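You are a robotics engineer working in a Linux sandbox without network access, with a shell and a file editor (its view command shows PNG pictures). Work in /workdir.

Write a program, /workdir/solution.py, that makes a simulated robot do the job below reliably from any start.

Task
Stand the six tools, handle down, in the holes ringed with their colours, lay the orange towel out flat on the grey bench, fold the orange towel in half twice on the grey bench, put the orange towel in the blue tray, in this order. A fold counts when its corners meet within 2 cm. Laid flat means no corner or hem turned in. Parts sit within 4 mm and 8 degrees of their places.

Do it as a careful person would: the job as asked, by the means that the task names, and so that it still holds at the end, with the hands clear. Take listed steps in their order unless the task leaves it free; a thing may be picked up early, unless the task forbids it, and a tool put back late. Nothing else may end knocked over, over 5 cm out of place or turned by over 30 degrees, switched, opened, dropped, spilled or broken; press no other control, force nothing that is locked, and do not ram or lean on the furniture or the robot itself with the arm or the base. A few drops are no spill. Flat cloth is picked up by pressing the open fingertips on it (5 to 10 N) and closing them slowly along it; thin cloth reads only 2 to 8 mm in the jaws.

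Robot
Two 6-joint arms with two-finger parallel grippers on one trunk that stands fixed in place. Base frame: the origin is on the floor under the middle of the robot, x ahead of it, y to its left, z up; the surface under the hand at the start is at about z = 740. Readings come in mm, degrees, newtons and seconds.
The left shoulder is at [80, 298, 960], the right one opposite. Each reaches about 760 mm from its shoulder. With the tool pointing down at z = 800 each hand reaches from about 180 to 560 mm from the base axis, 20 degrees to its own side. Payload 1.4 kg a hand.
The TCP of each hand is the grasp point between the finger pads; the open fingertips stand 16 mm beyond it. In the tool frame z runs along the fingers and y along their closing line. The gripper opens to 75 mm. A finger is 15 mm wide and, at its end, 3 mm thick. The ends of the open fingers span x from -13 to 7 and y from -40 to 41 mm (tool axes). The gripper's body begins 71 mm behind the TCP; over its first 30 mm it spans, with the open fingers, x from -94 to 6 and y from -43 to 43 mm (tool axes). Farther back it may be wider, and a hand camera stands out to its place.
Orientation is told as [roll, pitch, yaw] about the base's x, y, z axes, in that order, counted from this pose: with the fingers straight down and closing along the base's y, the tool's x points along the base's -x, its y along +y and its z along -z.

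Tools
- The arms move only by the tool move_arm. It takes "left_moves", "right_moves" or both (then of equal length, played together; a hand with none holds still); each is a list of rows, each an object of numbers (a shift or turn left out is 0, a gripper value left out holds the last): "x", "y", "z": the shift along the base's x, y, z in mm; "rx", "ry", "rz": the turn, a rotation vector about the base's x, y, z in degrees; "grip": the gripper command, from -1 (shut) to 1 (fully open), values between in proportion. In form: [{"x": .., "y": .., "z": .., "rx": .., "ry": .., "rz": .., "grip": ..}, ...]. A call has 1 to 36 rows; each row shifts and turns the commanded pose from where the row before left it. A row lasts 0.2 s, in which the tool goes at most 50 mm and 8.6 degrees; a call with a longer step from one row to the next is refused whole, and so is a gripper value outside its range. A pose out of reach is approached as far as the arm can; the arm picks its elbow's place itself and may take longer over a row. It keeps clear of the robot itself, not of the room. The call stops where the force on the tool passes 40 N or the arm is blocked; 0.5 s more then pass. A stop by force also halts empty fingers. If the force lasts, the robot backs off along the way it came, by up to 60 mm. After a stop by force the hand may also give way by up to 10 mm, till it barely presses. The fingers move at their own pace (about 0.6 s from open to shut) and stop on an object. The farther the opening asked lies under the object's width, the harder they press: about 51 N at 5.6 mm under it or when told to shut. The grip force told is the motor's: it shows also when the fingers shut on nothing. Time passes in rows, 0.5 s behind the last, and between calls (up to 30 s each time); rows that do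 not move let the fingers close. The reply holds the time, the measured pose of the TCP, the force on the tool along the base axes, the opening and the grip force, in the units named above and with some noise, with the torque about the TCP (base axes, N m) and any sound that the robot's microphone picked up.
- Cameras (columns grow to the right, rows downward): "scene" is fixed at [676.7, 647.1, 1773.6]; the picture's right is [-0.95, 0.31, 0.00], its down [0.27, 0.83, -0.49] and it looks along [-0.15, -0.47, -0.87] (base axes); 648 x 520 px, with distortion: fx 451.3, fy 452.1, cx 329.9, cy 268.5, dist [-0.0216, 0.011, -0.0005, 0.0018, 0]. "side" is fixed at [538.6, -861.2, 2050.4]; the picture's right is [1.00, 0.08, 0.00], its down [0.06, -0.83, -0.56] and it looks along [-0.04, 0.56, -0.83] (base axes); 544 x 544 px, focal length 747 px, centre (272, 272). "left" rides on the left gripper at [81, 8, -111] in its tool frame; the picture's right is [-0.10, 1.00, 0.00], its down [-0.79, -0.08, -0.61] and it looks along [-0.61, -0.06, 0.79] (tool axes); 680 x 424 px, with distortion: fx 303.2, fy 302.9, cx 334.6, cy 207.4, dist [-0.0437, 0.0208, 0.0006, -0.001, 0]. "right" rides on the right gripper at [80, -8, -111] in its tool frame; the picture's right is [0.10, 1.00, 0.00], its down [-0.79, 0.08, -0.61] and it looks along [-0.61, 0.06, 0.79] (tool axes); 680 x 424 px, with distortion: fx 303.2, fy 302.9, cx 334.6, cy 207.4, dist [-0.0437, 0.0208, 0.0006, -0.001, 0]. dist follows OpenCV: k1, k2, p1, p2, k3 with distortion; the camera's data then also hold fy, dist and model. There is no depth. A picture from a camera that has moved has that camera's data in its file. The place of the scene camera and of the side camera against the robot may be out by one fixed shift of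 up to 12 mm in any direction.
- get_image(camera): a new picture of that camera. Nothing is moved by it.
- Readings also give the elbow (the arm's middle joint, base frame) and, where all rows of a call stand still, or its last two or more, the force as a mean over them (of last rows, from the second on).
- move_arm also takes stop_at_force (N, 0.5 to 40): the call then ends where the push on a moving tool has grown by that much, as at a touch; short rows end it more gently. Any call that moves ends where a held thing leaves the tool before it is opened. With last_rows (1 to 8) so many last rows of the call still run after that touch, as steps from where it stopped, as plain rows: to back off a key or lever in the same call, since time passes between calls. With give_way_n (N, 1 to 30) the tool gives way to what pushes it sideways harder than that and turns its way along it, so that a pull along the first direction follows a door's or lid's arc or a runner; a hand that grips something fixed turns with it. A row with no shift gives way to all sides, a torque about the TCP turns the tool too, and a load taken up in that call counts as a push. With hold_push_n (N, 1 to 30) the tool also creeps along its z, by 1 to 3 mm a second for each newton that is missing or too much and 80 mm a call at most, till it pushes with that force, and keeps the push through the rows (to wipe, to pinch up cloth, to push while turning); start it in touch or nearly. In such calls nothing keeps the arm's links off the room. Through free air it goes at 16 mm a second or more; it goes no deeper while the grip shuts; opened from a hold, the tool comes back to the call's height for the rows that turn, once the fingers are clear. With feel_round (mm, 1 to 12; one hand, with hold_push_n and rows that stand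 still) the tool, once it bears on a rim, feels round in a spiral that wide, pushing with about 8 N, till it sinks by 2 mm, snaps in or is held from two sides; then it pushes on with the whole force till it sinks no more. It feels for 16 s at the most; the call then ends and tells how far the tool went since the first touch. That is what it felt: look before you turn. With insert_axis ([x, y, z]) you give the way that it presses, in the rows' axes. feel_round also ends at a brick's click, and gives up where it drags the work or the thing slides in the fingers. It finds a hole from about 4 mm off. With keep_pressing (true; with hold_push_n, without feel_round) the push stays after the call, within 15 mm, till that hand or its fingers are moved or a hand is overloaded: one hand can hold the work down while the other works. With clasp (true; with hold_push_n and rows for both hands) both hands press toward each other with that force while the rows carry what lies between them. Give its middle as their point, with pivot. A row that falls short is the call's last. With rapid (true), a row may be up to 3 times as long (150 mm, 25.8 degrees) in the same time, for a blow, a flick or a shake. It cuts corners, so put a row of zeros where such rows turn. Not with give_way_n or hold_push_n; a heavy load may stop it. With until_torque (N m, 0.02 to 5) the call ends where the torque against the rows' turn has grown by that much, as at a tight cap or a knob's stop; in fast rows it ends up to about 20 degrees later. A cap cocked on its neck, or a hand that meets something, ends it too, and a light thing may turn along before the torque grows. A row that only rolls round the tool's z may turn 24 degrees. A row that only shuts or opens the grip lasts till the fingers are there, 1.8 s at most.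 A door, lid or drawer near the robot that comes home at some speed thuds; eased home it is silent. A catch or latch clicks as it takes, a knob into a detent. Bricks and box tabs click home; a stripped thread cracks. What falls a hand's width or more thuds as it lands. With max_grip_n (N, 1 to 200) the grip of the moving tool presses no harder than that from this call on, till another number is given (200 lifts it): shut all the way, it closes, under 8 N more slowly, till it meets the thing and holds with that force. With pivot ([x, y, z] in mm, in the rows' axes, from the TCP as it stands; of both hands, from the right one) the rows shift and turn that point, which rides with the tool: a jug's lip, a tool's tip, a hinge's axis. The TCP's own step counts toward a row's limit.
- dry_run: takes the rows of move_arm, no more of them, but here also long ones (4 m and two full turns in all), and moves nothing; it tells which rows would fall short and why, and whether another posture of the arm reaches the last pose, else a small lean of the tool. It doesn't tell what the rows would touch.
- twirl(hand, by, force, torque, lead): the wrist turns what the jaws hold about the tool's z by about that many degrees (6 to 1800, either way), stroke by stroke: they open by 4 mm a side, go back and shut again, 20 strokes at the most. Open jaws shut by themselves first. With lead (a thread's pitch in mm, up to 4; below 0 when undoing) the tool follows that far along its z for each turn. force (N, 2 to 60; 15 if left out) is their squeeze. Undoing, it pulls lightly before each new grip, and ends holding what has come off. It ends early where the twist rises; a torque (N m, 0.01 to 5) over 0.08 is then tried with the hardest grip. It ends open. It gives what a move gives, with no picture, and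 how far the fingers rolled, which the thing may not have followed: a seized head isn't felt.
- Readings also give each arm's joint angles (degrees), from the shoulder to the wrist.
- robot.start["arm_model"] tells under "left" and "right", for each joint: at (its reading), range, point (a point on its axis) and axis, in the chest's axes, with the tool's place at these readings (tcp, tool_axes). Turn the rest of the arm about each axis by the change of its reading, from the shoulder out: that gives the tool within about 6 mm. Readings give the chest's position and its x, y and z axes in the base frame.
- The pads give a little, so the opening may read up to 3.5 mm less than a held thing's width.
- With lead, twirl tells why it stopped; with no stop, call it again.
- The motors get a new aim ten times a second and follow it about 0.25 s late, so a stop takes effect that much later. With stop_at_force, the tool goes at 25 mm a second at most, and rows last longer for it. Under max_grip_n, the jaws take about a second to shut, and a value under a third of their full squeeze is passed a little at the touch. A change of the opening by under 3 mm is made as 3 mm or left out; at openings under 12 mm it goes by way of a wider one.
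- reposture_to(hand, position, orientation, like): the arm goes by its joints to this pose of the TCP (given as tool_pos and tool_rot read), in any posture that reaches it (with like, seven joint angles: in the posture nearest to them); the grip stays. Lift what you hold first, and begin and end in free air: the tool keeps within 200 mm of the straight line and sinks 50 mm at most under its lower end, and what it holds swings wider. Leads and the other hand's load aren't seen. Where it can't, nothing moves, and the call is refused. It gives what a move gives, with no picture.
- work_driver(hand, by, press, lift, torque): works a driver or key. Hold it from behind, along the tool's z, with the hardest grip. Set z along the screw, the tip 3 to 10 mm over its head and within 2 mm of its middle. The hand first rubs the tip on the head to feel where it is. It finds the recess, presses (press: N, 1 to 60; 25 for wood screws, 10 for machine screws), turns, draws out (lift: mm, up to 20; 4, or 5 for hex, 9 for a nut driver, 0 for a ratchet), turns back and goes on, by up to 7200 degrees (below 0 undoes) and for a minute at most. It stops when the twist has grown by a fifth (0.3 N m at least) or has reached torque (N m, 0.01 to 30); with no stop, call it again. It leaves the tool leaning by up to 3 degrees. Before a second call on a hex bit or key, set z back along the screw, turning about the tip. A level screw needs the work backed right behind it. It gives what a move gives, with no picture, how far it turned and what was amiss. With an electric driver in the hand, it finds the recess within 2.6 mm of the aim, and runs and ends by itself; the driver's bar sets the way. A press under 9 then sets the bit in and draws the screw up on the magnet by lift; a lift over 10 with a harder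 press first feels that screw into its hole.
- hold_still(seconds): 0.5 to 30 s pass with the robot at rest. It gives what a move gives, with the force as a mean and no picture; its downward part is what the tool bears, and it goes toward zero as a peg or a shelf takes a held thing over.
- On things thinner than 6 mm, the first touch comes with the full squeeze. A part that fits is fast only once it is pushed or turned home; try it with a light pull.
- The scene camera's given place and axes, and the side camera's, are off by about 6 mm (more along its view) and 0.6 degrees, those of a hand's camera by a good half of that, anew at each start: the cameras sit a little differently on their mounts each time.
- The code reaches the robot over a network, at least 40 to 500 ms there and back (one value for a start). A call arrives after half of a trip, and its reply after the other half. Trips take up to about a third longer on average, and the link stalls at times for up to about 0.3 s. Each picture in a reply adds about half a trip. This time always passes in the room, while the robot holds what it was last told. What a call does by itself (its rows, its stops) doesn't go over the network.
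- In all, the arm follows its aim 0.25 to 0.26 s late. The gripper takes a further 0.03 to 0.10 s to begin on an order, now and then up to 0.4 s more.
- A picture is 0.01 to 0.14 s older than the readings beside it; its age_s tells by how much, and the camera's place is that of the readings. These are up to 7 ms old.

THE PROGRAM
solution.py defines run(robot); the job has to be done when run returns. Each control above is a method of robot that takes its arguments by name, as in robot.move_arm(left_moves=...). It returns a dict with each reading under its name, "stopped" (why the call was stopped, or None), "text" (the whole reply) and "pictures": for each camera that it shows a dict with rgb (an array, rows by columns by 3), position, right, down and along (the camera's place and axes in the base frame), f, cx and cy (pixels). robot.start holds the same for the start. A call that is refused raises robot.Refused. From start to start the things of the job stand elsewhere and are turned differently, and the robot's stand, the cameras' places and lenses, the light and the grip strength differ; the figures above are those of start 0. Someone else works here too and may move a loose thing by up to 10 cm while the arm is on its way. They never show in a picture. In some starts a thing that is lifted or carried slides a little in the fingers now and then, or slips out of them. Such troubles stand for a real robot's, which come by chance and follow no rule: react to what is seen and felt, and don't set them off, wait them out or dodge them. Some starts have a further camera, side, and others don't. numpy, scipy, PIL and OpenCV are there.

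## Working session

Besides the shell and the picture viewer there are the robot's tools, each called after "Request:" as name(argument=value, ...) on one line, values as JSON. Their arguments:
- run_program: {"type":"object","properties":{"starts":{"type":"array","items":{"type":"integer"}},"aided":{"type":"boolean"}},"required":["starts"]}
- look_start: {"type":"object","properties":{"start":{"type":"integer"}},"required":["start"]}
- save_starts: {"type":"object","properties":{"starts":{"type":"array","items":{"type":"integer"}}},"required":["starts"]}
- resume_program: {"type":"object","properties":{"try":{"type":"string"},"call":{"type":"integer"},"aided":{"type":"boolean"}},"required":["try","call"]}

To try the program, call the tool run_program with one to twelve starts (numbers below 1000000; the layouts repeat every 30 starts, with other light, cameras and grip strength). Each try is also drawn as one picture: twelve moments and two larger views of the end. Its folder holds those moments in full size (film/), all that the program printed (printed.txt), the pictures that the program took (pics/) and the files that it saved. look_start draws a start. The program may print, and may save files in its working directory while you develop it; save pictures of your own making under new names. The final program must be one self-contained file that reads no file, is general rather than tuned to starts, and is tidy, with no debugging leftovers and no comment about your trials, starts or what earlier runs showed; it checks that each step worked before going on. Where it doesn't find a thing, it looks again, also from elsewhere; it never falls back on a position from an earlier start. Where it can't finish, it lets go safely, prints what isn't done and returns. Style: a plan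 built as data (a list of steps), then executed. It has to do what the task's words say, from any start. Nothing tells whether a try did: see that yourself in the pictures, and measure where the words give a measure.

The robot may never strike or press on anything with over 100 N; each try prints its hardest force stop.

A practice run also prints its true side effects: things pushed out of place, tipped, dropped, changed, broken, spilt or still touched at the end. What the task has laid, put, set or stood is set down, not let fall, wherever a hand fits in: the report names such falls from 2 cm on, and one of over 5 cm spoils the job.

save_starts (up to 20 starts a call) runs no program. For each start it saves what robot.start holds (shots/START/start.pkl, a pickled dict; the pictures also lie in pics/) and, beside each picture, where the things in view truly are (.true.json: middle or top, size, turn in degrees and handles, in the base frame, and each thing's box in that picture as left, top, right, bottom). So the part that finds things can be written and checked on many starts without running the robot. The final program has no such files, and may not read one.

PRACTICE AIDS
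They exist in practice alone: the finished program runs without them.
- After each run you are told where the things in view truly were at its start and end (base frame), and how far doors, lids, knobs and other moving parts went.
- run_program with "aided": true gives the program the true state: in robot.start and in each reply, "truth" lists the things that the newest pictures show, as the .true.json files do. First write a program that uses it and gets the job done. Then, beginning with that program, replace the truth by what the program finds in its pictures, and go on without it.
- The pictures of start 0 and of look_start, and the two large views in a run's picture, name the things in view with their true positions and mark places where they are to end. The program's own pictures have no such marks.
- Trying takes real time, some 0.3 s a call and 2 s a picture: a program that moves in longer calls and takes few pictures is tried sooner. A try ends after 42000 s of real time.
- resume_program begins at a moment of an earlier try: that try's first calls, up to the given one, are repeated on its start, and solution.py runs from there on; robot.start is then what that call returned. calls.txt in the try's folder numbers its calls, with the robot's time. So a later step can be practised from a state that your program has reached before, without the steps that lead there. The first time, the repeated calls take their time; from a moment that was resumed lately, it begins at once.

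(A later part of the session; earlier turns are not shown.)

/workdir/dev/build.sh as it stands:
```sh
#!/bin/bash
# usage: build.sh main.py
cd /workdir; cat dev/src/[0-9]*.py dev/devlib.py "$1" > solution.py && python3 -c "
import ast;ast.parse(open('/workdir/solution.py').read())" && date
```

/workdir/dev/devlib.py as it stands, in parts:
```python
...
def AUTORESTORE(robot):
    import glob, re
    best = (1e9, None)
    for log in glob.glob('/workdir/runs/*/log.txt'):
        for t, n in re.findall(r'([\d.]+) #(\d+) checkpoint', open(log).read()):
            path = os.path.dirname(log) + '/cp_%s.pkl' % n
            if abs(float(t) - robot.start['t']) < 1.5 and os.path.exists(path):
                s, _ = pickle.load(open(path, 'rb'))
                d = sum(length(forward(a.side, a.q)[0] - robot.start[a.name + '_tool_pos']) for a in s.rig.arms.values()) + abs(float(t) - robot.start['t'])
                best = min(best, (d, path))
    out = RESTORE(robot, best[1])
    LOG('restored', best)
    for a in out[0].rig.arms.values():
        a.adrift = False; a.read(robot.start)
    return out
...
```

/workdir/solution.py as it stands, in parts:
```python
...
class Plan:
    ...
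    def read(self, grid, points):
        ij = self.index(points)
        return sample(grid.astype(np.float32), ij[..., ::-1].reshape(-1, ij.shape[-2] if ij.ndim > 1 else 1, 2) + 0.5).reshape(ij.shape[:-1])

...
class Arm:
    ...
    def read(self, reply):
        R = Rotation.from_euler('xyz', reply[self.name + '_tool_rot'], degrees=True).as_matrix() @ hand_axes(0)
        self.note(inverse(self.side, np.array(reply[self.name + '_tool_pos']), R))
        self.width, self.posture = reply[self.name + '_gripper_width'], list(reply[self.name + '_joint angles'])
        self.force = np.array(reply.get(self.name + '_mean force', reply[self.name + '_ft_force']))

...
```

```bash
cd /workdir/dev; cat ed.py; ls src; tail -12 devlib.py; sed -i 's/a.adrift = False; a.read(robot.start)/a.read(robot.start)/' devlib.py; (python3 g1.py 0 4 10 0 > /tmp/g1a.txt 2>&1 &) ; python3 g1.py 0 14 19 7 2>&1 | tail; sleep 5; cat /tmp/g1a.txt
```

```text
def sub(f,a,b,n=1):
    f='/workdir/dev/src/'+f if '/' not in f else f
    s=open(f).read(); assert a in s,(f,a); open(f,'w').write(s.replace(a,b) if n==0 else s.replace(a,b,n))
def cut(f,a,b,new):
    "replace from the start of a up to (not including) b; b=None: to the end"
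    f='/workdir/dev/src/'+f if '/' not in f else f
    s=open(f).read(); i=s.index(a); j=len(s) if b is None else s.index(b,i+1); open(f,'w').write(s[:i]+new+s[j:])
10_geometry.py
20_views.py
30_board.py
40_arms.py
50_survey.py
60_tools.py
65_reach.py
68_finding.py
70_cloth.py
72_tray.py
74_flatten.py
76_fold.py
90_plan.py
    LOG('restored', best)
    for a in out[0].rig.arms.values():
        a.adrift = False; a.read(robot.start)
    return out
def ORDER():
    "truth indices: A1 (lower near), A2 (upper near), B1 (lower far), B2 (upper far) of the halved towel"
    if not TRUTH('orange towel'): return
    c = TOWEL(); o = c[:, 0].argsort(); held, free = o[:2], o[2:]
    held = held[np.argsort(-c[held, 1])]; free = free[np.argsort(-c[free, 1])]
    VAR['order'] = [free[0], held[0], free[1], held[1]]
def STACK():
    return TOWEL()[VAR['order']]
14 left [] [] slack (6, 167, 27) room (7, 111) travel (23.09, 92) 29
Could not fold the towel in half: the far hem does not lie clean.
19 left ['lay the towel flat'] ['TROUBLE the far hem does not lie clean | [] None'] slack (6, 49, 83) room (12, 114) travel (34.73, 95) 32
Could not fold the towel in half: the far hem does not lie clean.
7 left ['lay the towel flat'] ['TROUBLE the far hem does not lie clean | [] None'] slack (6, 23, 118) room (12, 114) travel (19.36, 95) 30
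4 left [] [] slack (6, 8, 113) room (7, 111) travel (10.18, 114) 29
10 left [] [] slack (7, 44, 55) room (7, 118) travel (18.51, 99) 32
Could not fold the towel in half: the far hem does not lie clean.
0 left ['lay the towel flat'] ['TROUBLE the far hem does not lie clean | [] None'] slack (6, 113, 112) room (12, 114) travel (28.14, 95) 31
```

```bash
cd /workdir; dev/build.sh dev/t6.py; python3 -c "import ast;ast.parse(open('solution.py').read())"; cp -r dev/src dev/src_056
```

```text
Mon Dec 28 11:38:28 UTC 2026
```

Request:
run_program(starts=[31,33,36,38,40,41,42,43,44,45,46,47], aided=true)

```text
start 31: the program ran to its end; ended at 616 s after 269 calls; force stops 0; side effects: towel tray was pushed out of place; picture: runs/056_start31/film.png
truly, at the start (base frame, mm): tool stand middle [625.0, 211.0, 772.0], turned -99.0 degrees; red mop brush middle [343.0, 256.0, 770.0], turned -9.0 degrees; blue ball stylus middle [386.0, 251.0, 770.0], turned -9.0 degrees; yellow sponge stick middle [428.0, 244.0, 770.0], turned -9.0 degrees; green rubber shaper middle [471.0, 241.0, 770.0], turned -9.0 degrees; purple liner brush middle [513.0, 231.0, 770.0], turned -9.0 degrees; black hole punch middle [556.0, 224.0, 770.0], turned -9.0 degrees; orange towel middle [509.0, -27.0, 762.0], its own corners [[435.0, 19.0, 743.0], [503.0, -89.0, 745.0], [628.0, -125.0, 747.0], [494.0, 34.0, 764.0]], 30% lying open; grey bench top [530.0, -35.0, 740.0], turned -90.0 degrees; blue tray top [501.0, -352.0, 744.0], turned -89.0 degrees; tool board middle [491.0, 231.0, 754.0], turned -99.0 degrees; blue tray middle [501.0, -352.0, 755.0], turned -89.0 degrees
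truly, at the end (base frame, mm): tool stand middle [625.0, 211.0, 772.0], turned -99.0 degrees; red mop brush middle [343.0, 256.0, 770.0], turned -9.0 degrees; blue ball stylus middle [386.0, 251.0, 770.0], turned -9.0 degrees; yellow sponge stick middle [428.0, 244.0, 770.0], turned -9.0 degrees; green rubber shaper middle [471.0, 241.0, 770.0], turned -9.0 degrees; purple liner brush middle [513.0, 231.0, 770.0], turned -9.0 degrees; black hole punch middle [556.0, 224.0, 770.0], turned -9.0 degrees; orange towel middle [500.0, -142.0, 746.0], its own corners [[296.0, -273.0, 743.0], [330.0, 22.0, 749.0], [562.0, -10.0, 750.0], [564.0, -194.0, 749.0]], 80% lying open; grey bench top [530.0, -35.0, 740.0], turned -90.0 degrees; blue tray top [509.0, -410.0, 744.0], turned -90.0 degrees; tool board middle [491.0, 231.0, 754.0], turned -99.0 degrees; blue tray middle [509.0, -410.0, 755.0], turned -90.0 degrees
Could not fold the towel in half: the far hem does not lie clean.
Could not lay the towel flat: it does not come to lie flat.

start 33: the program ran to its end; ended at 820 s after 413 calls; force stops 0; side effects: none; picture: runs/056_start33/film.png
truly, at the start (base frame, mm): tool stand middle [526.0, 233.0, 772.0], turned -98.0 degrees; red mop brush middle [244.0, 274.0, 770.0], turned -8.0 degrees; blue ball stylus middle [287.0, 270.0, 770.0], turned -8.0 degrees; yellow sponge stick middle [329.0, 263.0, 770.0], turned -8.0 degrees; green rubber shaper middle [372.0, 261.0, 770.0], turned -8.0 degrees; purple liner brush middle [414.0, 251.0, 770.0], turned -8.0 degrees; black hole punch middle [457.0, 245.0, 770.0], turned -8.0 degrees; orange towel middle [459.0, -77.0, 762.0], its own corners [[385.0, -31.0, 743.0], [453.0, -139.0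, 745.0], [578.0, -175.0, 747.0], [444.0, -16.0, 764.0]], 30% lying open; grey bench top [480.0, -85.0, 740.0], turned -90.0 degrees; blue tray top [564.0, -375.0, 744.0], turned -92.0 degrees; tool board middle [392.0, 251.0, 754.0], turned -98.0 degrees
truly, at the end (base frame, mm): tool stand middle [526.0, 233.0, 772.0], turned -98.0 degrees; red mop brush middle [244.0, 274.0, 770.0], turned -8.0 degrees; blue ball stylus middle [287.0, 270.0, 770.0], turned -8.0 degrees; yellow sponge stick middle [329.0, 263.0, 770.0], turned -8.0 degrees; green rubber shaper middle [372.0, 261.0, 770.0], turned -8.0 degrees; purple liner brush middle [414.0, 251.0, 770.0], turned -8.0 degrees; black hole punch middle [457.0, 245.0, 770.0], turned -8.0 degrees; orange towel middle [523.0, -357.0, 759.0], its own corners [[579.0, -261.0, 766.0], [583.0, -259.0, 775.0], [614.0, -265.0, 761.0], [597.0, -274.0, 755.0]], 27% lying open; grey bench top [480.0, -85.0, 740.0], turned -90.0 degrees; blue tray top [564.0, -375.0, 744.0], turned -92.0 degrees; blue tray middle [564.0, -375.0, 755.0], turned -92.0 degrees; tool board middle [392.0, 251.0, 754.0], turned -98.0 degrees
The right arm keeps its command: it found no way there; nothing moved

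start 36: the program ran to its end; ended at 549 s after 236 calls; force stops 0; side effects: none; picture: runs/056_start36/film.png
truly, at the start (base frame, mm): tool stand middle [601.0, 297.0, 772.0], turned -96.0 degrees; red mop brush middle [318.0, 330.0, 770.0], turned -6.0 degrees; blue ball stylus middle [361.0, 327.0, 770.0], turned -6.0 degrees; yellow sponge stick middle [403.0, 322.0, 770.0], turned -6.0 degrees; green rubber shaper middle [447.0, 320.0, 770.0], turned -6.0 degrees; purple liner brush middle [489.0, 312.0, 770.0], turned -6.0 degrees; black hole punch middle [532.0, 307.0, 770.0], turned -6.0 degrees; orange towel middle [459.0, 23.0, 762.0], its own corners [[385.0, 69.0, 743.0], [453.0, -39.0, 745.0], [578.0, -75.0, 747.0], [444.0, 84.0, 764.0]], 30% lying open; grey bench top [480.0, 15.0, 740.0], turned -90.0 degrees; blue tray top [511.0, -317.0, 744.0], turned -91.0 degrees; tool board middle [466.0, 312.0, 754.0], turned -96.0 degrees
truly, at the end (base frame, mm): tool stand middle [601.0, 297.0, 772.0], turned -96.0 degrees; red mop brush middle [318.0, 330.0, 770.0], turned -6.0 degrees; blue ball stylus middle [361.0, 327.0, 770.0], turned -6.0 degrees; yellow sponge stick middle [403.0, 322.0, 770.0], turned -6.0 degrees; green rubber shaper middle [447.0, 320.0, 770.0], turned -6.0 degrees; purple liner brush middle [489.0, 312.0, 770.0], turned -6.0 degrees; black hole punch middle [532.0, 307.0, 770.0], turned -6.0 degrees; orange towel middle [453.0, -1.0, 743.0], its own corners [[642.0, -173.0, 743.0], [672.0, 122.0, 746.0], [263.0, 172.0, 746.0], [240.0, -117.0, 748.0]], 100% lying open; grey bench top [480.0, 15.0, 740.0], turned -90.0 degrees; blue tray top [511.0, -317.0, 744.0], turned -91.0 degrees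; tool board middle [466.0, 312.0, 754.0], turned -96.0 degrees; blue tray middle [511.0, -317.0, 755.0], turned -91.0 degrees
Taking the towel up again: the towel is not in view.
The right arm keeps its command: it found no way there; nothing moved
The right arm keeps its command: it found no way there; nothing moved
The right arm keeps its command: it found no way there; nothing moved
The right arm keeps its command: it found no way there; nothing moved
The right arm keeps its command: it found no way there; nothing moved
The right arm keeps its command: it found no way there; nothing moved
The right arm keeps its command: it found no way there; nothing moved

start 38: the program ran to its end; ended at 753 s after 408 calls; force stops 0; side effects: none; picture: runs/056_start38/film.png
truly, at the start (base frame, mm): tool stand middle [562.0, 202.0, 772.0], turned -110.0 degrees; red mop brush middle [295.0, 302.0, 770.0], turned -20.0 degrees; blue ball stylus middle [336.0, 289.0, 770.0], turned -20.0 degrees; yellow sponge stick middle [376.0, 273.0, 770.0], turned -20.0 degrees; green rubber shaper middle [418.0, 262.0, 770.0], turned -20.0 degrees; purple liner brush middle [457.0, 244.0, 770.0], turned -20.0 degrees; black hole punch middle [497.0, 228.0, 770.0], turned -20.0 degrees; orange towel middle [508.0, -28.0, 762.0], its own corners [[435.0, 20.0, 743.0], [503.0, -89.0, 745.0], [628.0, -124.0, 747.0], [490.0, 29.0, 764.0]], 29% lying open; grey bench top [530.0, -35.0, 740.0], turned -90.0 degrees; blue tray top [479.0, -308.0, 744.0], turned -94.0 degrees; tool board middle [435.0, 248.0, 754.0], turned -110.0 degrees; blue tray middle [479.0, -308.0, 755.0], turned -94.0 degrees
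truly, at the end (base frame, mm): tool stand middle [562.0, 202.0, 772.0], turned -110.0 degrees; red mop brush middle [295.0, 302.0, 770.0], turned -20.0 degrees; blue ball stylus middle [336.0, 289.0, 770.0], turned -20.0 degrees; yellow sponge stick middle [376.0, 273.0, 770.0], turned -20.0 degrees; green rubber shaper middle [418.0, 262.0, 770.0], turned -20.0 degrees; purple liner brush middle [457.0, 244.0, 770.0], turned -20.0 degrees; black hole punch middle [497.0, 228.0, 770.0], turned -20.0 degrees; orange towel middle [457.0, -317.0, 756.0], its own corners [[527.0, -233.0, 765.0], [526.0, -202.0, 747.0], [536.0, -232.0, 752.0], [542.0, -233.0, 757.0]], 28% lying open; grey bench top [530.0, -35.0, 740.0], turned -90.0 degrees; blue tray top [487.0, -312.0, 744.0], turned -94.0 degrees; blue tray middle [487.0, -312.0, 755.0], turned -94.0 degrees; tool board middle [435.0, 248.0, 754.0], turned -110.0 degrees
The right arm keeps its command: it found no way there; nothing moved

start 40: the program ran to its end; ended at 526 s after 259 calls; force stops 0; side effects: none; picture: runs/056_start40/film.png
truly, at the start (base frame, mm): tool stand middle [559.0, 347.0, 772.0], turned -87.0 degrees; red mop brush middle [273.0, 335.0, 770.0], turned 3.0 degrees; blue ball stylus middle [316.0, 339.0, 770.0], turned 3.0 degrees; yellow sponge stick middle [359.0, 340.0, 770.0], turned 3.0 degrees; green rubber shaper middle [402.0, 346.0, 770.0], turned 3.0 degrees; purple liner brush middle [445.0, 344.0, 770.0], turned 3.0 degrees; black hole punch middle [488.0, 346.0, 770.0], turned 3.0 degrees; orange towel middle [459.0, 23.0, 762.0], its own corners [[385.0, 69.0, 743.0], [453.0, -39.0, 745.0], [578.0, -75.0, 747.0], [444.0, 84.0, 764.0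]], 30% lying open; grey bench top [480.0, 15.0, 740.0], turned -90.0 degrees; blue tray top [413.0, -296.0, 744.0], turned -73.0 degrees; tool board middle [423.0, 340.0, 754.0], turned -87.0 degrees; blue tray middle [413.0, -296.0, 755.0], turned -73.0 degrees
truly, at the end (base frame, mm): tool stand middle [559.0, 347.0, 772.0], turned -87.0 degrees; red mop brush middle [273.0, 335.0, 770.0], turned 3.0 degrees; blue ball stylus middle [316.0, 339.0, 770.0], turned 3.0 degrees; yellow sponge stick middle [359.0, 340.0, 770.0], turned 3.0 degrees; green rubber shaper middle [402.0, 346.0, 770.0], turned 3.0 degrees; purple liner brush middle [445.0, 344.0, 770.0], turned 3.0 degrees; black hole punch middle [488.0, 346.0, 770.0], turned 3.0 degrees; orange towel middle [492.0, 13.0, 747.0], its own corners [[306.0, 152.0, 743.0], [322.0, -142.0, 744.0], [578.0, -136.0, 767.0], [607.0, 145.0, 745.0]], 72% lying open; grey bench top [480.0, 15.0, 740.0], turned -90.0 degrees; blue tray top [413.0, -301.0, 744.0], turned -90.0 degrees; tool board middle [423.0, 340.0, 754.0], turned -87.0 degrees; blue tray middle [413.0, -301.0, 755.0], turned -90.0 degrees
Taking the towel up again: the right hand cannot get at the towel.
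Could not lay the towel flat: it does not come to lie flat.

start 41: the program ran to its end; ended at 679 s after 335 calls; force stops 0; side effects: none; picture: runs/056_start41/film.png
truly, at the start (base frame, mm): tool stand middle [588.0, 245.0, 772.0], turned -97.0 degrees; red mop brush middle [306.0, 283.0, 770.0], turned -7.0 degrees; blue ball stylus middle [348.0, 280.0, 770.0], turned -7.0 degrees; yellow sponge stick middle [391.0, 273.0, 770.0], turned -7.0 degrees; green rubber shaper middle [434.0, 271.0, 770.0], turned -7.0 degrees; purple liner brush middle [476.0, 262.0, 770.0], turned -7.0 degrees; black hole punch middle [519.0, 256.0, 770.0], turned -7.0 degrees; orange towel middle [506.0, 22.0, 763.0], its own corners [[436.0, 70.0, 743.0], [503.0, -39.0, 745.0], [629.0, -74.0, 747.0], [479.0, 71.0, 773.0]], 28% lying open; grey bench top [530.0, 15.0, 740.0], turned -90.0 degrees; blue tray top [579.0, -314.0, 744.0], turned -85.0 degrees; tool board middle [454.0, 262.0, 754.0], turned -97.0 degrees
truly, at the end (base frame, mm): tool stand middle [588.0, 245.0, 772.0], turned -97.0 degrees; red mop brush middle [306.0, 283.0, 770.0], turned -7.0 degrees; blue ball stylus middle [348.0, 280.0, 770.0], turned -7.0 degrees; yellow sponge stick middle [391.0, 273.0, 770.0], turned -7.0 degrees; green rubber shaper middle [434.0, 271.0, 770.0], turned -7.0 degrees; purple liner brush middle [476.0, 262.0, 770.0], turned -7.0 degrees; black hole punch middle [519.0, 256.0, 770.0], turned -7.0 degrees; orange towel middle [523.0, -303.0, 758.0], its own corners [[597.0, -203.0, 755.0], [594.0, -217.0, 751.0], [585.0, -200.0, 752.0], [568.0, -203.0, 778.0]], 26% lying open; grey bench top [530.0, 15.0, 740.0], turned -90.0 degrees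; blue tray top [582.0, -314.0, 744.0], turned -86.0 degrees; blue tray middle [582.0, -314.0, 755.0], turned -86.0 degrees; tool board middle [454.0, 262.0, 754.0], turned -97.0 degrees

start 42: the program crashed; ended at 446 s after 210 calls; force stops 0; side effects: towel tray was pushed out of place; class towel is still touched; picture: runs/056_start42/film.png
truly, at the start (base frame, mm): tool stand middle [531.0, 258.0, 772.0], turned -89.0 degrees; red mop brush middle [246.0, 257.0, 770.0], turned 1.0 degrees; blue ball stylus middle [289.0, 259.0, 770.0], turned 1.0 degrees; yellow sponge stick middle [332.0, 259.0, 770.0], turned 1.0 degrees; green rubber shaper middle [375.0, 263.0, 770.0], turned 1.0 degrees; purple liner brush middle [418.0, 260.0, 770.0], turned 1.0 degrees; black hole punch middle [461.0, 260.0, 770.0], turned 1.0 degrees; orange towel middle [457.0, 21.0, 763.0], its own corners [[386.0, 70.0, 743.0], [453.0, -39.0, 745.0], [578.0, -74.0, 747.0], [430.0, 72.0, 772.0]], 28% lying open; grey bench top [480.0, 15.0, 740.0], turned -90.0 degrees; blue tray top [420.0, -250.0, 744.0], turned -85.0 degrees; tool board middle [395.0, 256.0, 754.0], turned -89.0 degrees; blue tray middle [420.0, -250.0, 755.0], turned -85.0 degrees
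truly, at the end (base frame, mm): tool stand middle [531.0, 258.0, 772.0], turned -89.0 degrees; red mop brush middle [246.0, 257.0, 770.0], turned 1.0 degrees; blue ball stylus middle [289.0, 259.0, 770.0], turned 1.0 degrees; yellow sponge stick middle [332.0, 259.0, 770.0], turned 1.0 degrees; green rubber shaper middle [375.0, 263.0, 770.0], turned 1.0 degrees; purple liner brush middle [418.0, 260.0, 770.0], turned 1.0 degrees; black hole punch middle [461.0, 260.0, 770.0], turned 1.0 degrees; orange towel middle [331.0, -181.0, 812.0], its own corners [[206.0, -106.0, 858.0], [405.0, -137.0, 768.0], [381.0, -175.0, 743.0], [314.0, -186.0, 743.0]], 18% lying open; grey bench top [480.0, 15.0, 740.0], turned -90.0 degrees; blue tray top [415.0, -370.0, 744.0], turned -91.0 degrees; blue tray middle [415.0, -370.0, 755.0], turned -91.0 degrees; tool board middle [395.0, 256.0, 754.0], turned -89.0 degrees
Taking the towel up again: the towel is not in the left hand.
Could not lay the towel flat: the right hand has no room or reach there.
Traceback (most recent call last):
  File "solution.py", line 2580, in run
    left = execute(scene, [Step('', lambda s: 0, None, 1)] + plan)
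  File "solution.py", line 2399, in execute
    put_down(scene, arms)
    ~~~~~~~~^^^^^^^^^^^^^
  File "solution.py", line 1865, in put_down
    carry(scene, ways, speed=110)
    ~~~~~^^^^^^^^^^^^^^^^^^^^^^^^
  File "solution.py", line 1474, in carry
    last[arm] = free_pose(scene, arm, *pose_between(way[k - 1], way[k], share), arm.width, other, before[arm][1])
                ~~~~~~~~~^^^^^^^^^^^^^^^^^^^^^^^^^^^^^^^^^^^^^^^^^^^^^^^^^^^^^^^^^^^^^^^^^^^^^^^^^^^^^^^^^^^^^^^^
  File "solution.py", line 1430, in free_pose
    raise Failure('the %s hand has no room or reach there' % arm.name)
<run_path>.Failure: the right hand has no room or reach there

start 43: the program ran to its end; ended at 652 s after 348 calls; force stops 0; side effects: towel tray was pushed out of place; picture: runs/056_start43/film.png
truly, at the start (base frame, mm): tool stand middle [560.0, 276.0, 772.0], turned -103.0 degrees; red mop brush middle [283.0, 344.0, 770.0], turned -13.0 degrees; blue ball stylus middle [325.0, 336.0, 770.0], turned -13.0 degrees; yellow sponge stick middle [367.0, 325.0, 770.0], turned -13.0 degrees; green rubber shaper middle [409.0, 318.0, 770.0], turned -13.0 degrees; purple liner brush middle [450.0, 305.0, 770.0], turned -13.0 degrees; black hole punch middle [492.0, 295.0, 770.0], turned -13.0 degrees; orange towel middle [459.0, 23.0, 762.0], its own corners [[385.0, 69.0, 743.0], [453.0, -39.0, 745.0], [578.0, -75.0, 747.0], [444.0, 84.0, 764.0]], 30% lying open; grey bench top [480.0, 15.0, 740.0], turned -90.0 degrees; blue tray top [449.0, -284.0, 744.0], turned -95.0 degrees; tool board middle [428.0, 307.0, 754.0], turned -103.0 degrees; blue tray middle [449.0, -284.0, 755.0], turned -95.0 degrees
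truly, at the end (base frame, mm): tool stand middle [560.0, 276.0, 772.0], turned -103.0 degrees; red mop brush middle [283.0, 344.0, 770.0], turned -13.0 degrees; blue ball stylus middle [325.0, 336.0, 770.0], turned -13.0 degrees; yellow sponge stick middle [367.0, 325.0, 770.0], turned -13.0 degrees; green rubber shaper middle [409.0, 318.0, 770.0], turned -13.0 degrees; purple liner brush middle [450.0, 305.0, 770.0], turned -13.0 degrees; black hole punch middle [492.0, 295.0, 770.0], turned -13.0 degrees; orange towel middle [508.0, -43.0, 748.0], its own corners [[322.0, -179.0, 743.0], [353.0, 114.0, 743.0], [641.0, 99.0, 759.0], [614.0, -178.0, 758.0]], 71% lying open; grey bench top [480.0, 15.0, 740.0], turned -90.0 degrees; blue tray top [453.0, -341.0, 744.0], turned -90.0 degrees; tool board middle [428.0, 307.0, 754.0], turned -103.0 degrees; blue tray middle [453.0, -341.0, 755.0], turned -90.0 degrees
The left arm keeps its command: it found no way there; nothing moved
The right arm keeps its command: it found no way there; nothing moved
The left arm keeps its command: it found no way there; nothing moved
The right arm keeps its command: it found no way there; nothing moved
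The left arm keeps its command: it found no way there; nothing moved
Could not fold the towel in half: an arm does not get through.
Could not lay the towel flat: it does not come to lie flat.

start 44: the program ran to its end; ended at 657 s after 350 calls; force stops 0; side effects: none; picture: runs/056_start44/film.png
truly, at the start (base frame, mm): tool stand middle [541.0, 279.0, 772.0], turned -89.0 degrees; red mop brush middle [255.0, 274.0, 770.0], turned 1.0 degrees; blue ball stylus middle [298.0, 277.0, 770.0], turned 1.0 degrees; yellow sponge stick middle [341.0, 277.0, 770.0], turned 1.0 degrees; green rubber shaper middle [384.0, 282.0, 770.0], turned 1.0 degrees; purple liner brush middle [427.0, 279.0, 770.0], turned 1.0 degrees; black hole punch middle [470.0, 280.0, 770.0], turned 1.0 degrees; orange towel middle [409.0, -77.0, 762.0], its own corners [[335.0, -31.0, 743.0], [403.0, -139.0, 745.0], [528.0, -175.0, 747.0], [394.0, -16.0, 764.0]], 30% lying open; grey bench top [430.0, -85.0, 740.0], turned -90.0 degrees; blue tray top [301.0, -385.0, 744.0], turned -100.0 degrees; tool board middle [405.0, 276.0, 754.0], turned -89.0 degrees; blue tray middle [301.0, -385.0, 755.0], turned -100.0 degrees
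truly, at the end (base frame, mm): tool stand middle [541.0, 279.0, 772.0], turned -89.0 degrees; red mop brush middle [255.0, 274.0, 770.0], turned 1.0 degrees; blue ball stylus middle [298.0, 277.0, 770.0], turned 1.0 degrees; yellow sponge stick middle [341.0, 277.0, 770.0], turned 1.0 degrees; green rubber shaper middle [384.0, 282.0, 770.0], turned 1.0 degrees; purple liner brush middle [427.0, 279.0, 770.0], turned 1.0 degrees; black hole punch middle [470.0, 280.0, 770.0], turned 1.0 degrees; orange towel middle [553.0, -6.0, 757.0], its own corners [[594.0, -167.0, 743.0], [652.0, 88.0, 752.0], [483.0, -89.0, 751.0], [398.0, -49.0, 743.0]], 34% lying open; grey bench top [430.0, -85.0, 740.0], turned -90.0 degrees; blue tray top [301.0, -385.0, 744.0], turned -100.0 degrees; tool board middle [405.0, 276.0, 754.0], turned -89.0 degrees; blue tray middle [301.0, -385.0, 755.0], turned -100.0 degrees
Could not lay the towel flat: it does not come to lie flat.

start 45: the program ran to its end; ended at 709 s after 366 calls; force stops 0; side effects: none; picture: runs/056_start45/film.png
truly, at the start (base frame, mm): tool stand middle [537.0, 307.0, 772.0], turned -87.0 degrees; red mop brush middle [252.0, 295.0, 770.0], turned 3.0 degrees; blue ball stylus middle [295.0, 299.0, 770.0], turned 3.0 degrees; yellow sponge stick middle [338.0, 300.0, 770.0], turned 3.0 degrees; green rubber shaper middle [381.0, 306.0, 770.0], turned 3.0 degrees; purple liner brush middle [424.0, 304.0, 770.0], turned 3.0 degrees; black hole punch middle [467.0, 306.0, 770.0], turned 3.0 degrees; orange towel middle [509.0, -27.0, 762.0], its own corners [[435.0, 19.0, 743.0], [503.0, -89.0, 745.0], [628.0, -125.0, 747.0], [494.0, 34.0, 764.0]], 30% lying open; grey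 bench top [530.0, -35.0, 740.0], turned -90.0 degrees; blue tray top [591.0, -343.0, 744.0], turned -87.0 degrees; tool board middle [402.0, 300.0, 754.0], turned -87.0 degrees
truly, at the end (base frame, mm): tool stand middle [537.0, 307.0, 772.0], turned -87.0 degrees; red mop brush middle [252.0, 295.0, 770.0], turned 3.0 degrees; blue ball stylus middle [295.0, 299.0, 770.0], turned 3.0 degrees; yellow sponge stick middle [338.0, 300.0, 770.0], turned 3.0 degrees; green rubber shaper middle [381.0, 306.0, 770.0], turned 3.0 degrees; purple liner brush middle [424.0, 304.0, 770.0], turned 3.0 degrees; black hole punch middle [467.0, 306.0, 770.0], turned 3.0 degrees; orange towel middle [556.0, -324.0, 758.0], its own corners [[609.0, -226.0, 785.0], [598.0, -222.0, 780.0], [630.0, -234.0, 760.0], [628.0, -226.0, 772.0]], 27% lying open; grey bench top [530.0, -35.0, 740.0], turned -90.0 degrees; blue tray top [591.0, -343.0, 744.0], turned -87.0 degrees; blue tray middle [591.0, -343.0, 755.0], turned -87.0 degrees; tool board middle [402.0, 300.0, 754.0], turned -87.0 degrees

start 46: the program ran to its end; ended at 557 s after 291 calls; force stops 0; side effects: towel tray was pushed out of place; picture: runs/056_start46/film.png
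truly, at the start (base frame, mm): tool stand middle [635.0, 263.0, 772.0], turned -92.0 degrees; red mop brush middle [349.0, 273.0, 770.0], turned -2.0 degrees; blue ball stylus middle [392.0, 274.0, 770.0], turned -2.0 degrees; yellow sponge stick middle [435.0, 272.0, 770.0], turned -2.0 degrees; green rubber shaper middle [478.0, 274.0, 770.0], turned -2.0 degrees; purple liner brush middle [521.0, 269.0, 770.0], turned -2.0 degrees; black hole punch middle [564.0, 268.0, 770.0], turned -2.0 degrees; orange towel middle [558.0, 22.0, 762.0], its own corners [[485.0, 70.0, 743.0], [553.0, -39.0, 745.0], [678.0, -74.0, 747.0], [540.0, 80.0, 763.0]], 29% lying open; grey bench top [580.0, 15.0, 740.0], turned -90.0 degrees; blue tray top [421.0, -303.0, 744.0], turned -88.0 degrees; tool board middle [499.0, 267.0, 754.0], turned -92.0 degrees; blue tray middle [421.0, -303.0, 755.0], turned -88.0 degrees
truly, at the end (base frame, mm): tool stand middle [635.0, 263.0, 772.0], turned -92.0 degrees; red mop brush middle [349.0, 273.0, 770.0], turned -2.0 degrees; blue ball stylus middle [392.0, 274.0, 770.0], turned -2.0 degrees; yellow sponge stick middle [435.0, 272.0, 770.0], turned -2.0 degrees; green rubber shaper middle [478.0, 274.0, 770.0], turned -2.0 degrees; purple liner brush middle [521.0, 269.0, 770.0], turned -2.0 degrees; black hole punch middle [564.0, 268.0, 770.0], turned -2.0 degrees; orange towel middle [458.0, -25.0, 745.0], its own corners [[270.0, -171.0, 743.0], [282.0, 117.0, 743.0], [676.0, 103.0, 748.0], [618.0, -189.0, 743.0]], 89% lying open; grey bench top [580.0, 15.0, 740.0], turned -90.0 degrees; blue tray top [420.0, -354.0, 744.0], turned -91.0 degrees; blue tray middle [420.0, -354.0, 755.0], turned -91.0 degrees; tool board middle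 [499.0, 267.0, 754.0], turned -92.0 degrees
Could not lay the towel flat: it does not come to lie flat.

start 47: the program ran to its end; ended at 825 s after 442 calls; force stops 0; side effects: none; picture: runs/056_start47/film.png
truly, at the start (base frame, mm): tool stand middle [497.0, 247.0, 772.0], turned -92.0 degrees; red mop brush middle [212.0, 259.0, 770.0], turned -2.0 degrees; blue ball stylus middle [255.0, 260.0, 770.0], turned -2.0 degrees; yellow sponge stick middle [298.0, 257.0, 770.0], turned -2.0 degrees; green rubber shaper middle [341.0, 259.0, 770.0], turned -2.0 degrees; purple liner brush middle [384.0, 254.0, 770.0], turned -2.0 degrees; black hole punch middle [427.0, 252.0, 770.0], turned -2.0 degrees; orange towel middle [459.0, -77.0, 762.0], its own corners [[385.0, -31.0, 743.0], [453.0, -139.0, 745.0], [578.0, -175.0, 747.0], [444.0, -16.0, 764.0]], 30% lying open; grey bench top [480.0, -85.0, 740.0], turned -90.0 degrees; blue tray top [383.0, -399.0, 744.0], turned -102.0 degrees; tool board middle [361.0, 252.0, 754.0], turned -92.0 degrees
truly, at the end (base frame, mm): tool stand middle [497.0, 247.0, 772.0], turned -92.0 degrees; red mop brush middle [212.0, 259.0, 770.0], turned -2.0 degrees; blue ball stylus middle [255.0, 260.0, 770.0], turned -2.0 degrees; yellow sponge stick middle [299.0, 257.0, 770.0], turned -4.0 degrees; green rubber shaper middle [341.0, 259.0, 770.0], turned -2.0 degrees; purple liner brush middle [384.0, 254.0, 770.0], turned -2.0 degrees; black hole punch middle [427.0, 252.0, 770.0], turned -2.0 degrees; orange towel middle [364.0, -396.0, 756.0], its own corners [[436.0, -320.0, 768.0], [443.0, -295.0, 747.0], [454.0, -327.0, 753.0], [450.0, -321.0, 764.0]], 27% lying open; grey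 bench top [480.0, -85.0, 740.0], turned -90.0 degrees; blue tray top [383.0, -399.0, 744.0], turned -102.0 degrees; blue tray middle [383.0, -399.0, 755.0], turned -102.0 degrees; tool board middle [361.0, 252.0, 754.0], turned -92.0 degrees
Taking the towel up again: the towel is not in view.
Could not fold the towel in half: the right hand cannot get at the towel.
```

```bash
cd /workdir; python3 dev/v.py 056 | cut -c1-900
```

```text
31: tray |0.3 R2:15/f0.17/w3.7 trail388 L0:24/f0.80/w4.8 S470>450 flaps L3:13/f0.08/w3.9 A2(75,45 w294 z3 77%) |0.76 L0:7/f0.05/w4.6 R1:10/f0.05/w4.8 T3(407,421 w295 z3 95%) |0.98 <DONE #143 t305 0.99 751.0 [287. 496. 401. 410. 501. 293.]>
    pinch/w6.9,8.5 !the far hem does not lie clean! <NOT #186 t422 0.34 784.0 [289. 228. 100. 158. 307. 295.]>
    |0.34 pinch/w7.8 trail163 L2:29/f0.80/w4.1 S285>264 trail359 R3:12/f0.21/w3.9 S470>456 flaps L2:15/f0.16/w3.2 A2(68,34 w296 z9 80%) |0.8 !it does not come to lie flat! <NOT #269 t614 0.8 786.0 [297. 374. 279. 234. 318. 184.]>
33: |0.3 R2:12/f0.13/w3.6 trail383 L0:56/f0.07/w4.3 S470>460 flaps L3:12/f0.08/w4.0 A2(66,47 w286 z21 78%) |0.79 L0:7/f0.05/w3.6 R1:11/f0.23/w4.3 T3(391,375 w294 z6 88%) |0.9 <DONE #138 t277 1.0 753.0 [294. 508. 412. 411. 504. 294.]>
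    pinch/w6.3,3.6 <NOT #165 t334 0.47 771.0 [287. 283.  34.  31. 300. 293.]>
    |0.47 pinch/w8.2 trail178 L2:8/f0.06/w4.0 S285>279 S380>357 trail373 R0:8/f0.09/w4.0 S470>458 flaps L1:12/f0.12/w4.0 A2(78,83 w295 z4 74%) |0.74 L2:7/f0.10/w4.3 R3:7/f0.08/w4.0 T3(419,419 w292 z13 97%) <DONE #273 t559 0.99 753.0 [292. 502. 404. 399. 488. 286.]>
    pinch/w4.3,3.6 REPLY {'left hand out of reach, approached as far as the arm can': 'row 3 ( REPLY {'left hand out of reach, approached as far as the arm can': 'row 1 ( !refused it found no way there; nothing moved!
    REPLY {'right hand out of reach, approached as far as the arm can': 'row 15 <DONE #361 t732 0.51 765.0 [292. 295.  11.   3. 285. 287.]>
    pinch/w4.3,5.0 <DONE #389 t781 0.27 782.0 [18. 14.  4. 33. 14. 18.]>
    pinch/w8.6 <DONE #412 t819 0.27 784.0 [ 4. 35. 22. 32. 21. 19.]>
36: |0.3 R2:3/f0.07/w3.0 trail378 L0:2/f0.32/w4.5 S470>459 flaps !the towel is not in view!
    |0.35 REPLY {'right hand out of reach, approached as far as the arm can': 'row 11 !refused it found no way there; nothing moved!
    REPLY {'right hand out of reach, approached as far as the arm can': 'row 1  !refused it found no way there; nothing moved!
    REPLY {'right hand out of reach, approached as far as the arm can': 'row 1  !refused it found no way there; nothing moved!
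    REPLY {'right hand out of reach, approached as far as the arm can': 'row 1  !refused it found no way there; nothing moved!
    REPLY {'right hand out of reach, approached as far as the arm can': 'row 1  !refused it found no way there; nothing moved!
    REPLY {'right hand out of reach, approached as far as the arm can': 'row 1  !refused it found no way there; nothing moved!
    !an arm does not get through!
    REPLY {'right hand out of reach, approached as far as the arm can': 'row 15 !refused it found no way there; nothing moved!
    REPLY {'right hand out of reach, approached as far as the arm can': 'row 1  pinch/w3.7 REPLY {'right hand out of reach, approached as far as the arm can': 'row 3  trail142 L2:7/f0.07/w3.4 S285>271 S380>317 trail354 R0:52/f0.25/w4.5 S380>377 S470>449 flaps L1:5/f0.28/w5.0 A2(99,198 w283 z13 54%) |0.54 L2:5/f0.06/w3.5 R3:2/f0.13/w4.2 T3(363,407 w267 z3 97%) |0.98 L2:6/f0.10/w3.4 R3:5/f0.03/w3.4 T3(426,401 w296 z6 99%) <NOT #229 t545 1.0 751.0 [297. 513. 406. 412. 494. 290.]>
38: tray |0.29 R2:6/f0.18/w3.4 trail374 L0:46/f0.17/w6.1 S470>450 flaps R1:7/f0.10/w4.9 A2(130,89 w165 z4 48%) |0.52 pinch/w4.6 trail309 L0:2/f0.04/w3.4 S380>373 S470>455 flaps R1:8/f0.13/w3.8 A2(60,53 w294 z11 76%) |0.76 L3:1/f0.10/w4.9 R2:7/f0.09/w4.2 T3(372,387 w293 z9 87%) |0.9 <DONE #212 t410 1.0 751.0 [296. 505. 412. 410. 506. 291.]>
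    pinch/w6.1,5.3 REPLY {'left hand out of reach, approached as far as the arm can': 'row 3 ( REPLY {'left hand out of reach, approached as far as the arm can': 'row 1 ( REPLY {'left hand out of reach, approached as far as the arm can': 'row 1 ( REPLY {'left hand out of reach, approached as far as the arm can': 'row 3 ( !refused it found no way there; nothing moved!
    REPLY {'right hand out of reach, approached as far as the arm can': 'row 18 <DONE #307 t589 0.52 760.0 [296. 304.  15.  18. 283. 291.]>
    pinch/w5.7,6.1 <DONE #369 t693 0.27 789.0 [15. 11. 17. 22. 26.  5.]>
    pinch/w9.1 <DONE #393 t729 0.27 794.0 [31. 10. 16. 32. 35.  6.]>
    tray
40: tray |0.3 R2:13/f0.12/w3.5 trail380 L0:27/f0.17/w3.8 S470>462 flaps L3:9/f0.19/w4.0 A2(52,50 w297 z8 75%) |0.75 L0:8/f0.03/w4.0 R1:14/f0.06/w6.0 A2(45,73 w277 z33 79%) |0.79 L3:11/f0.07/w6.0 !the right hand cannot get at the towel!
    |0.71 L3:118/f0.31/w5.0 R2:14/f0.07/w4.0 A2(127,324 w277 z33 49%) |0.5 pinch/w7.8 trail204 L0:88/f0.26/w5.0 S285>279 S380>340 trail258 R2:11/f0.09/w3.5 S380>376 S470>452 flaps L3:10/f0.09/w4.0 A2(48,64 w294 z4 72%) |0.72 !it does not come to lie flat! <NOT #259 t525 0.72 772.0 [294. 396. 301. 256. 404. 282.]>
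41: tray |0.28 R2:32/f0.18/w3.1 trail411 L0:18/f0.06/w3.7 S470>460 flaps L3:9/f0.05/w4.6 A2(47,48 w295 z8 76%) |0.77 L0:11/f0.08/w4.4 R1:22/f0.07/w5.3 T3(381,400 w295 z4 94%) |0.96 <DONE #151 t312 1.0 753.0 [291. 495. 406. 409. 507. 291.]>
    pinch/w4.6,3.7 <DONE #234 t492 0.52 757.0 [290. 291.   7.   2. 297. 298.]>
    pinch/w6.4,6.8 <DONE #297 t607 0.28 782.0 [18. 21. 19.  3.  4.  6.]>
    pinch/w8.6 <DONE #323 t654 0.26 788.0 [15. 13. 29. 19. 29. 17.]>
    tray
42: tray |0.28 R2:17/f0.13/w3.2 trail396 L0:10/f0.20/w4.8 S470>456 flaps L3:7/f0.18/w4.8 A2(84,51 w292 z8 75%) |0.74 L0:5/f0.08/w3.4 R1:9/f0.09/w4.0 T3(389,378 w292 z11 90%) |0.93 <DONE #154 t318 1.0 752.0 [290. 493. 409. 407. 508. 291.]>
    pinch/w4.9,4.0 <NOT #182 t381 0.47 768.0 [282. 286.  24.  31. 289. 290.]>
    |0.47 pinch/w6.8 trail196 L1:82/f0.12/w0.0 !the towel is not in the left hand!
    !the right hand has no room or reach there!
43: tray |0.3 R2:8/f0.07/w3.1 trail386 L0:13/f0.26/w4.2 S470>457 flaps L3:11/f0.12/w4.2 A2(86,48 w293 z8 75%) |0.75 L0:5/f0.09/w4.4 R1:5/f0.07/w5.3 T3(402,406 w295 z5 93%) |0.95 <DONE #152 t296 1.0 754.0 [289. 496. 410. 409. 509. 294.]>
    pinch/w4.0,3.5 REPLY {'right hand out of reach, approached as far as the arm can': 'row 19 REPLY {'left hand out of reach, approached as far as the arm can': 'row 1 ( REPLY {'left hand out of reach, approached as far as the arm can': 'row 1 ( REPLY {'left hand out of reach, approached as far as the arm can': 'row 4 ( REPLY {'left hand out of reach, approached as far as the arm can': 'row 1 ( !refused it found no way there; nothing moved!
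    !refused it found no way there; nothing moved!
    REPLY {'left hand out of reach, approached as far as the arm can': 'row 8 ( REPLY {'left hand out of reach, approached as far as the arm can': 'row 1 ( REPLY {'left hand out of reach, approached as far as the arm can': 'row 1 ( REPLY {'left hand out of reach, approached as far as the arm can': 'row 2 ( !refused it found no way there; nothing moved!
    !refused it found no way there; nothing moved!
    REPLY {'left hand out of reach, approached as far as the arm can': 'row 1 ( REPLY {'right hand out of reach, approached as far as the arm can': 'row 14 REPLY {'left hand out of reach, approached as far as the arm can': 'row 1 ( REPLY {'left hand out of reach, approached as far as the arm can': 'row 1 ( !refused it found no way there; nothing moved!
    REPLY {'left hand out of reach, approached as far as the arm can': 'row 1 ( !an arm does not get through! <NOT #257 t475 0.5 759.0 [287. 274.  18.  26. 304. 291.]>
    |0.5 pinch/w4.2 trail178 L2:19/f0.13/w3.5 S285>278 S380>333 trail314 R0:12/f0.14/w4.6 S380>373 S470>452 flaps R3:7/f0.11/w4.8 A2(108,77 w294 z3 69%) |0.71 !it does not come to lie flat! <NOT #343 t651 0.71 780.0 [295. 423. 292. 288. 392. 278.]>
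44: |0.3 R2:9/f0.07/w3.6 trail384 L0:50/f0.20/w4.8 S470>460 flaps L3:8/f0.12/w3.8 A2(75,51 w291 z18 77%) |0.77 L0:12/f0.13/w5.0 R1:5/f0.19/w4.6 T3(397,387 w294 z8 91%) |0.94 <DONE #138 t270 1.0 753.0 [294. 497. 412. 409. 511. 291.]>
    pinch/w4.1,3.6 <DONE #174 t346 0.53 757.0 [290. 285.  11.   5. 301. 296.]>
    pinch/w4.6,6.5 <DONE #236 t446 0.27 773.0 [ 5. 10. 19.  5. 18. 14.]>
    pinch/w8.6 <NOT #261 t482 0.26 789.0 [ 6. 15. 25.  9. 20. 11.]>
    |0.26 pinch/w7.2 trail208 L2:103/f0.12/w4.3 S285>274 S380>310 trail250 R3:10/f0.12/w3.6 S380>371 S470>423 flaps R0:12/f0.05/w4.6 A2(153,241 w96 z10 33%) |0.34 !it does not come to lie flat! <NOT #350 t656 0.34 794.0 [262. 136. 229. 245. 289.  94.]>
45: |0.3 R2:20/f0.18/w3.4 trail338 L0:13/f0.12/w4.4 S380>376 S470>460 flaps L3:13/f0.15/w4.4 A2(86,53 w295 z9 75%) |0.75 L0:7/f0.14/w4.2 R1:13/f0.09/w5.3 T3(403,409 w294 z8 92%) |0.94 L0:8/f0.13/w3.5 R1:11/f0.28/w5.8 A2(98,111 w293 z3 73%) |0.77 L3:9/f0.08/w5.0 R2:14/f0.05/w3.9 T3(420,408 w296 z7 95%) |0.97 <DONE #191 t387 1.0 751.0 [296. 501. 406. 406. 499. 287.]>
    pinch/w3.4,4.0 <DONE #281 t564 0.54 764.0 [297. 299.  12.  12. 287. 289.]>
    pinch/w7.0,7.8 <DONE #342 t668 0.27 783.0 [16. 22. 24.  9.  8.  7.]>
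    pinch/w9.8 <DONE #366 t708 0.27 787.0 [12. 22. 19. 34. 30.  8.]>
46: tray |0.29 R2:12/f0.21/w3.0 trail390 L0:52/f0.19/w5.9 S470>455 flaps L3:2/f0.17/w4.0 A2(75,72 w296 z12 75%) |0.75 L0:4/f0.02/w3.3 R1:6/f0.10/w3.0 T3(422,426 w294 z3 99%) |1.0 <DONE #154 t282 1.0 748.0 [291. 504. 412. 414. 508. 294.]>
    pinch/w6.9,3.6 <NOT #180 t334 0.48 769.0 [283. 268.  28.  25. 308. 292.]>
    |0.48 pinch/w5.9 trail151 L2:38/f0.30/w2.0 S285>276 S380>302 trail381 R3:30/f0.12/w4.6 S470>457 flaps L2:82/f0.80/w4.6 A2(90,108 w298 z8 64%) |0.68 L1:2/f0.08/w4.0 R0:7/f0.05/w3.6 T3(414,356 w297 z8 88%) |0.89 !it does not come to lie flat! <NOT #291 t556 0.89 769.0 [288. 490. 348. 394. 454. 298.]>
47: |0.3 R2:9/f0.08/w3.7 trail371 L0:61/f0.42/w6.5 S470>443 flaps R3:14/f0.80/w4.1 A2(338,241 w103 z41 40%) |0.43 pinch/w4.1 trail211 L1:34/f0.23/w3.7 S285>281 S380>340 trail294 R2:11/f0.08/w4.4 S380>373 S470>450 !the towel is not in view!
    |0.39 pinch/w8.5 trail241 L0:35/f0.33/w5.8 S380>363 S470>394 flaps R1:8/f0.11/w3.7 A2(113,66 w297 z5 68%) |0.68 L3:7/f0.07/w3.1 R2:6/f0.03/w4.4 T3(431,404 w296 z3 99%) <DONE #255 t494 1.0 753.0 [296. 504. 411. 408. 502. 289.]>
    !the right hand cannot get at the towel! <NOT #263 t509 1.0 753.0 [296. 504. 411. 408. 502. 289.]>
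    pinch/w4.8,4.8 REPLY {'left hand out of reach, approached as far as the arm can': 'row 2 ( REPLY {'left hand out of reach, approached as far as the arm can': 'row 1 ( <DONE #356 t685 0.52 760.0 [296. 307.  18.  20. 277. 288.]>
    pinch/w6.8,6.8 <DONE #417 t788 0.27 785.0 [14. 24. 17. 23. 16.  7.]>
    pinch/w8.5 <DONE #442 t824 0.27 782.0 [26. 19. 14. 34. 27.  7.]>
```

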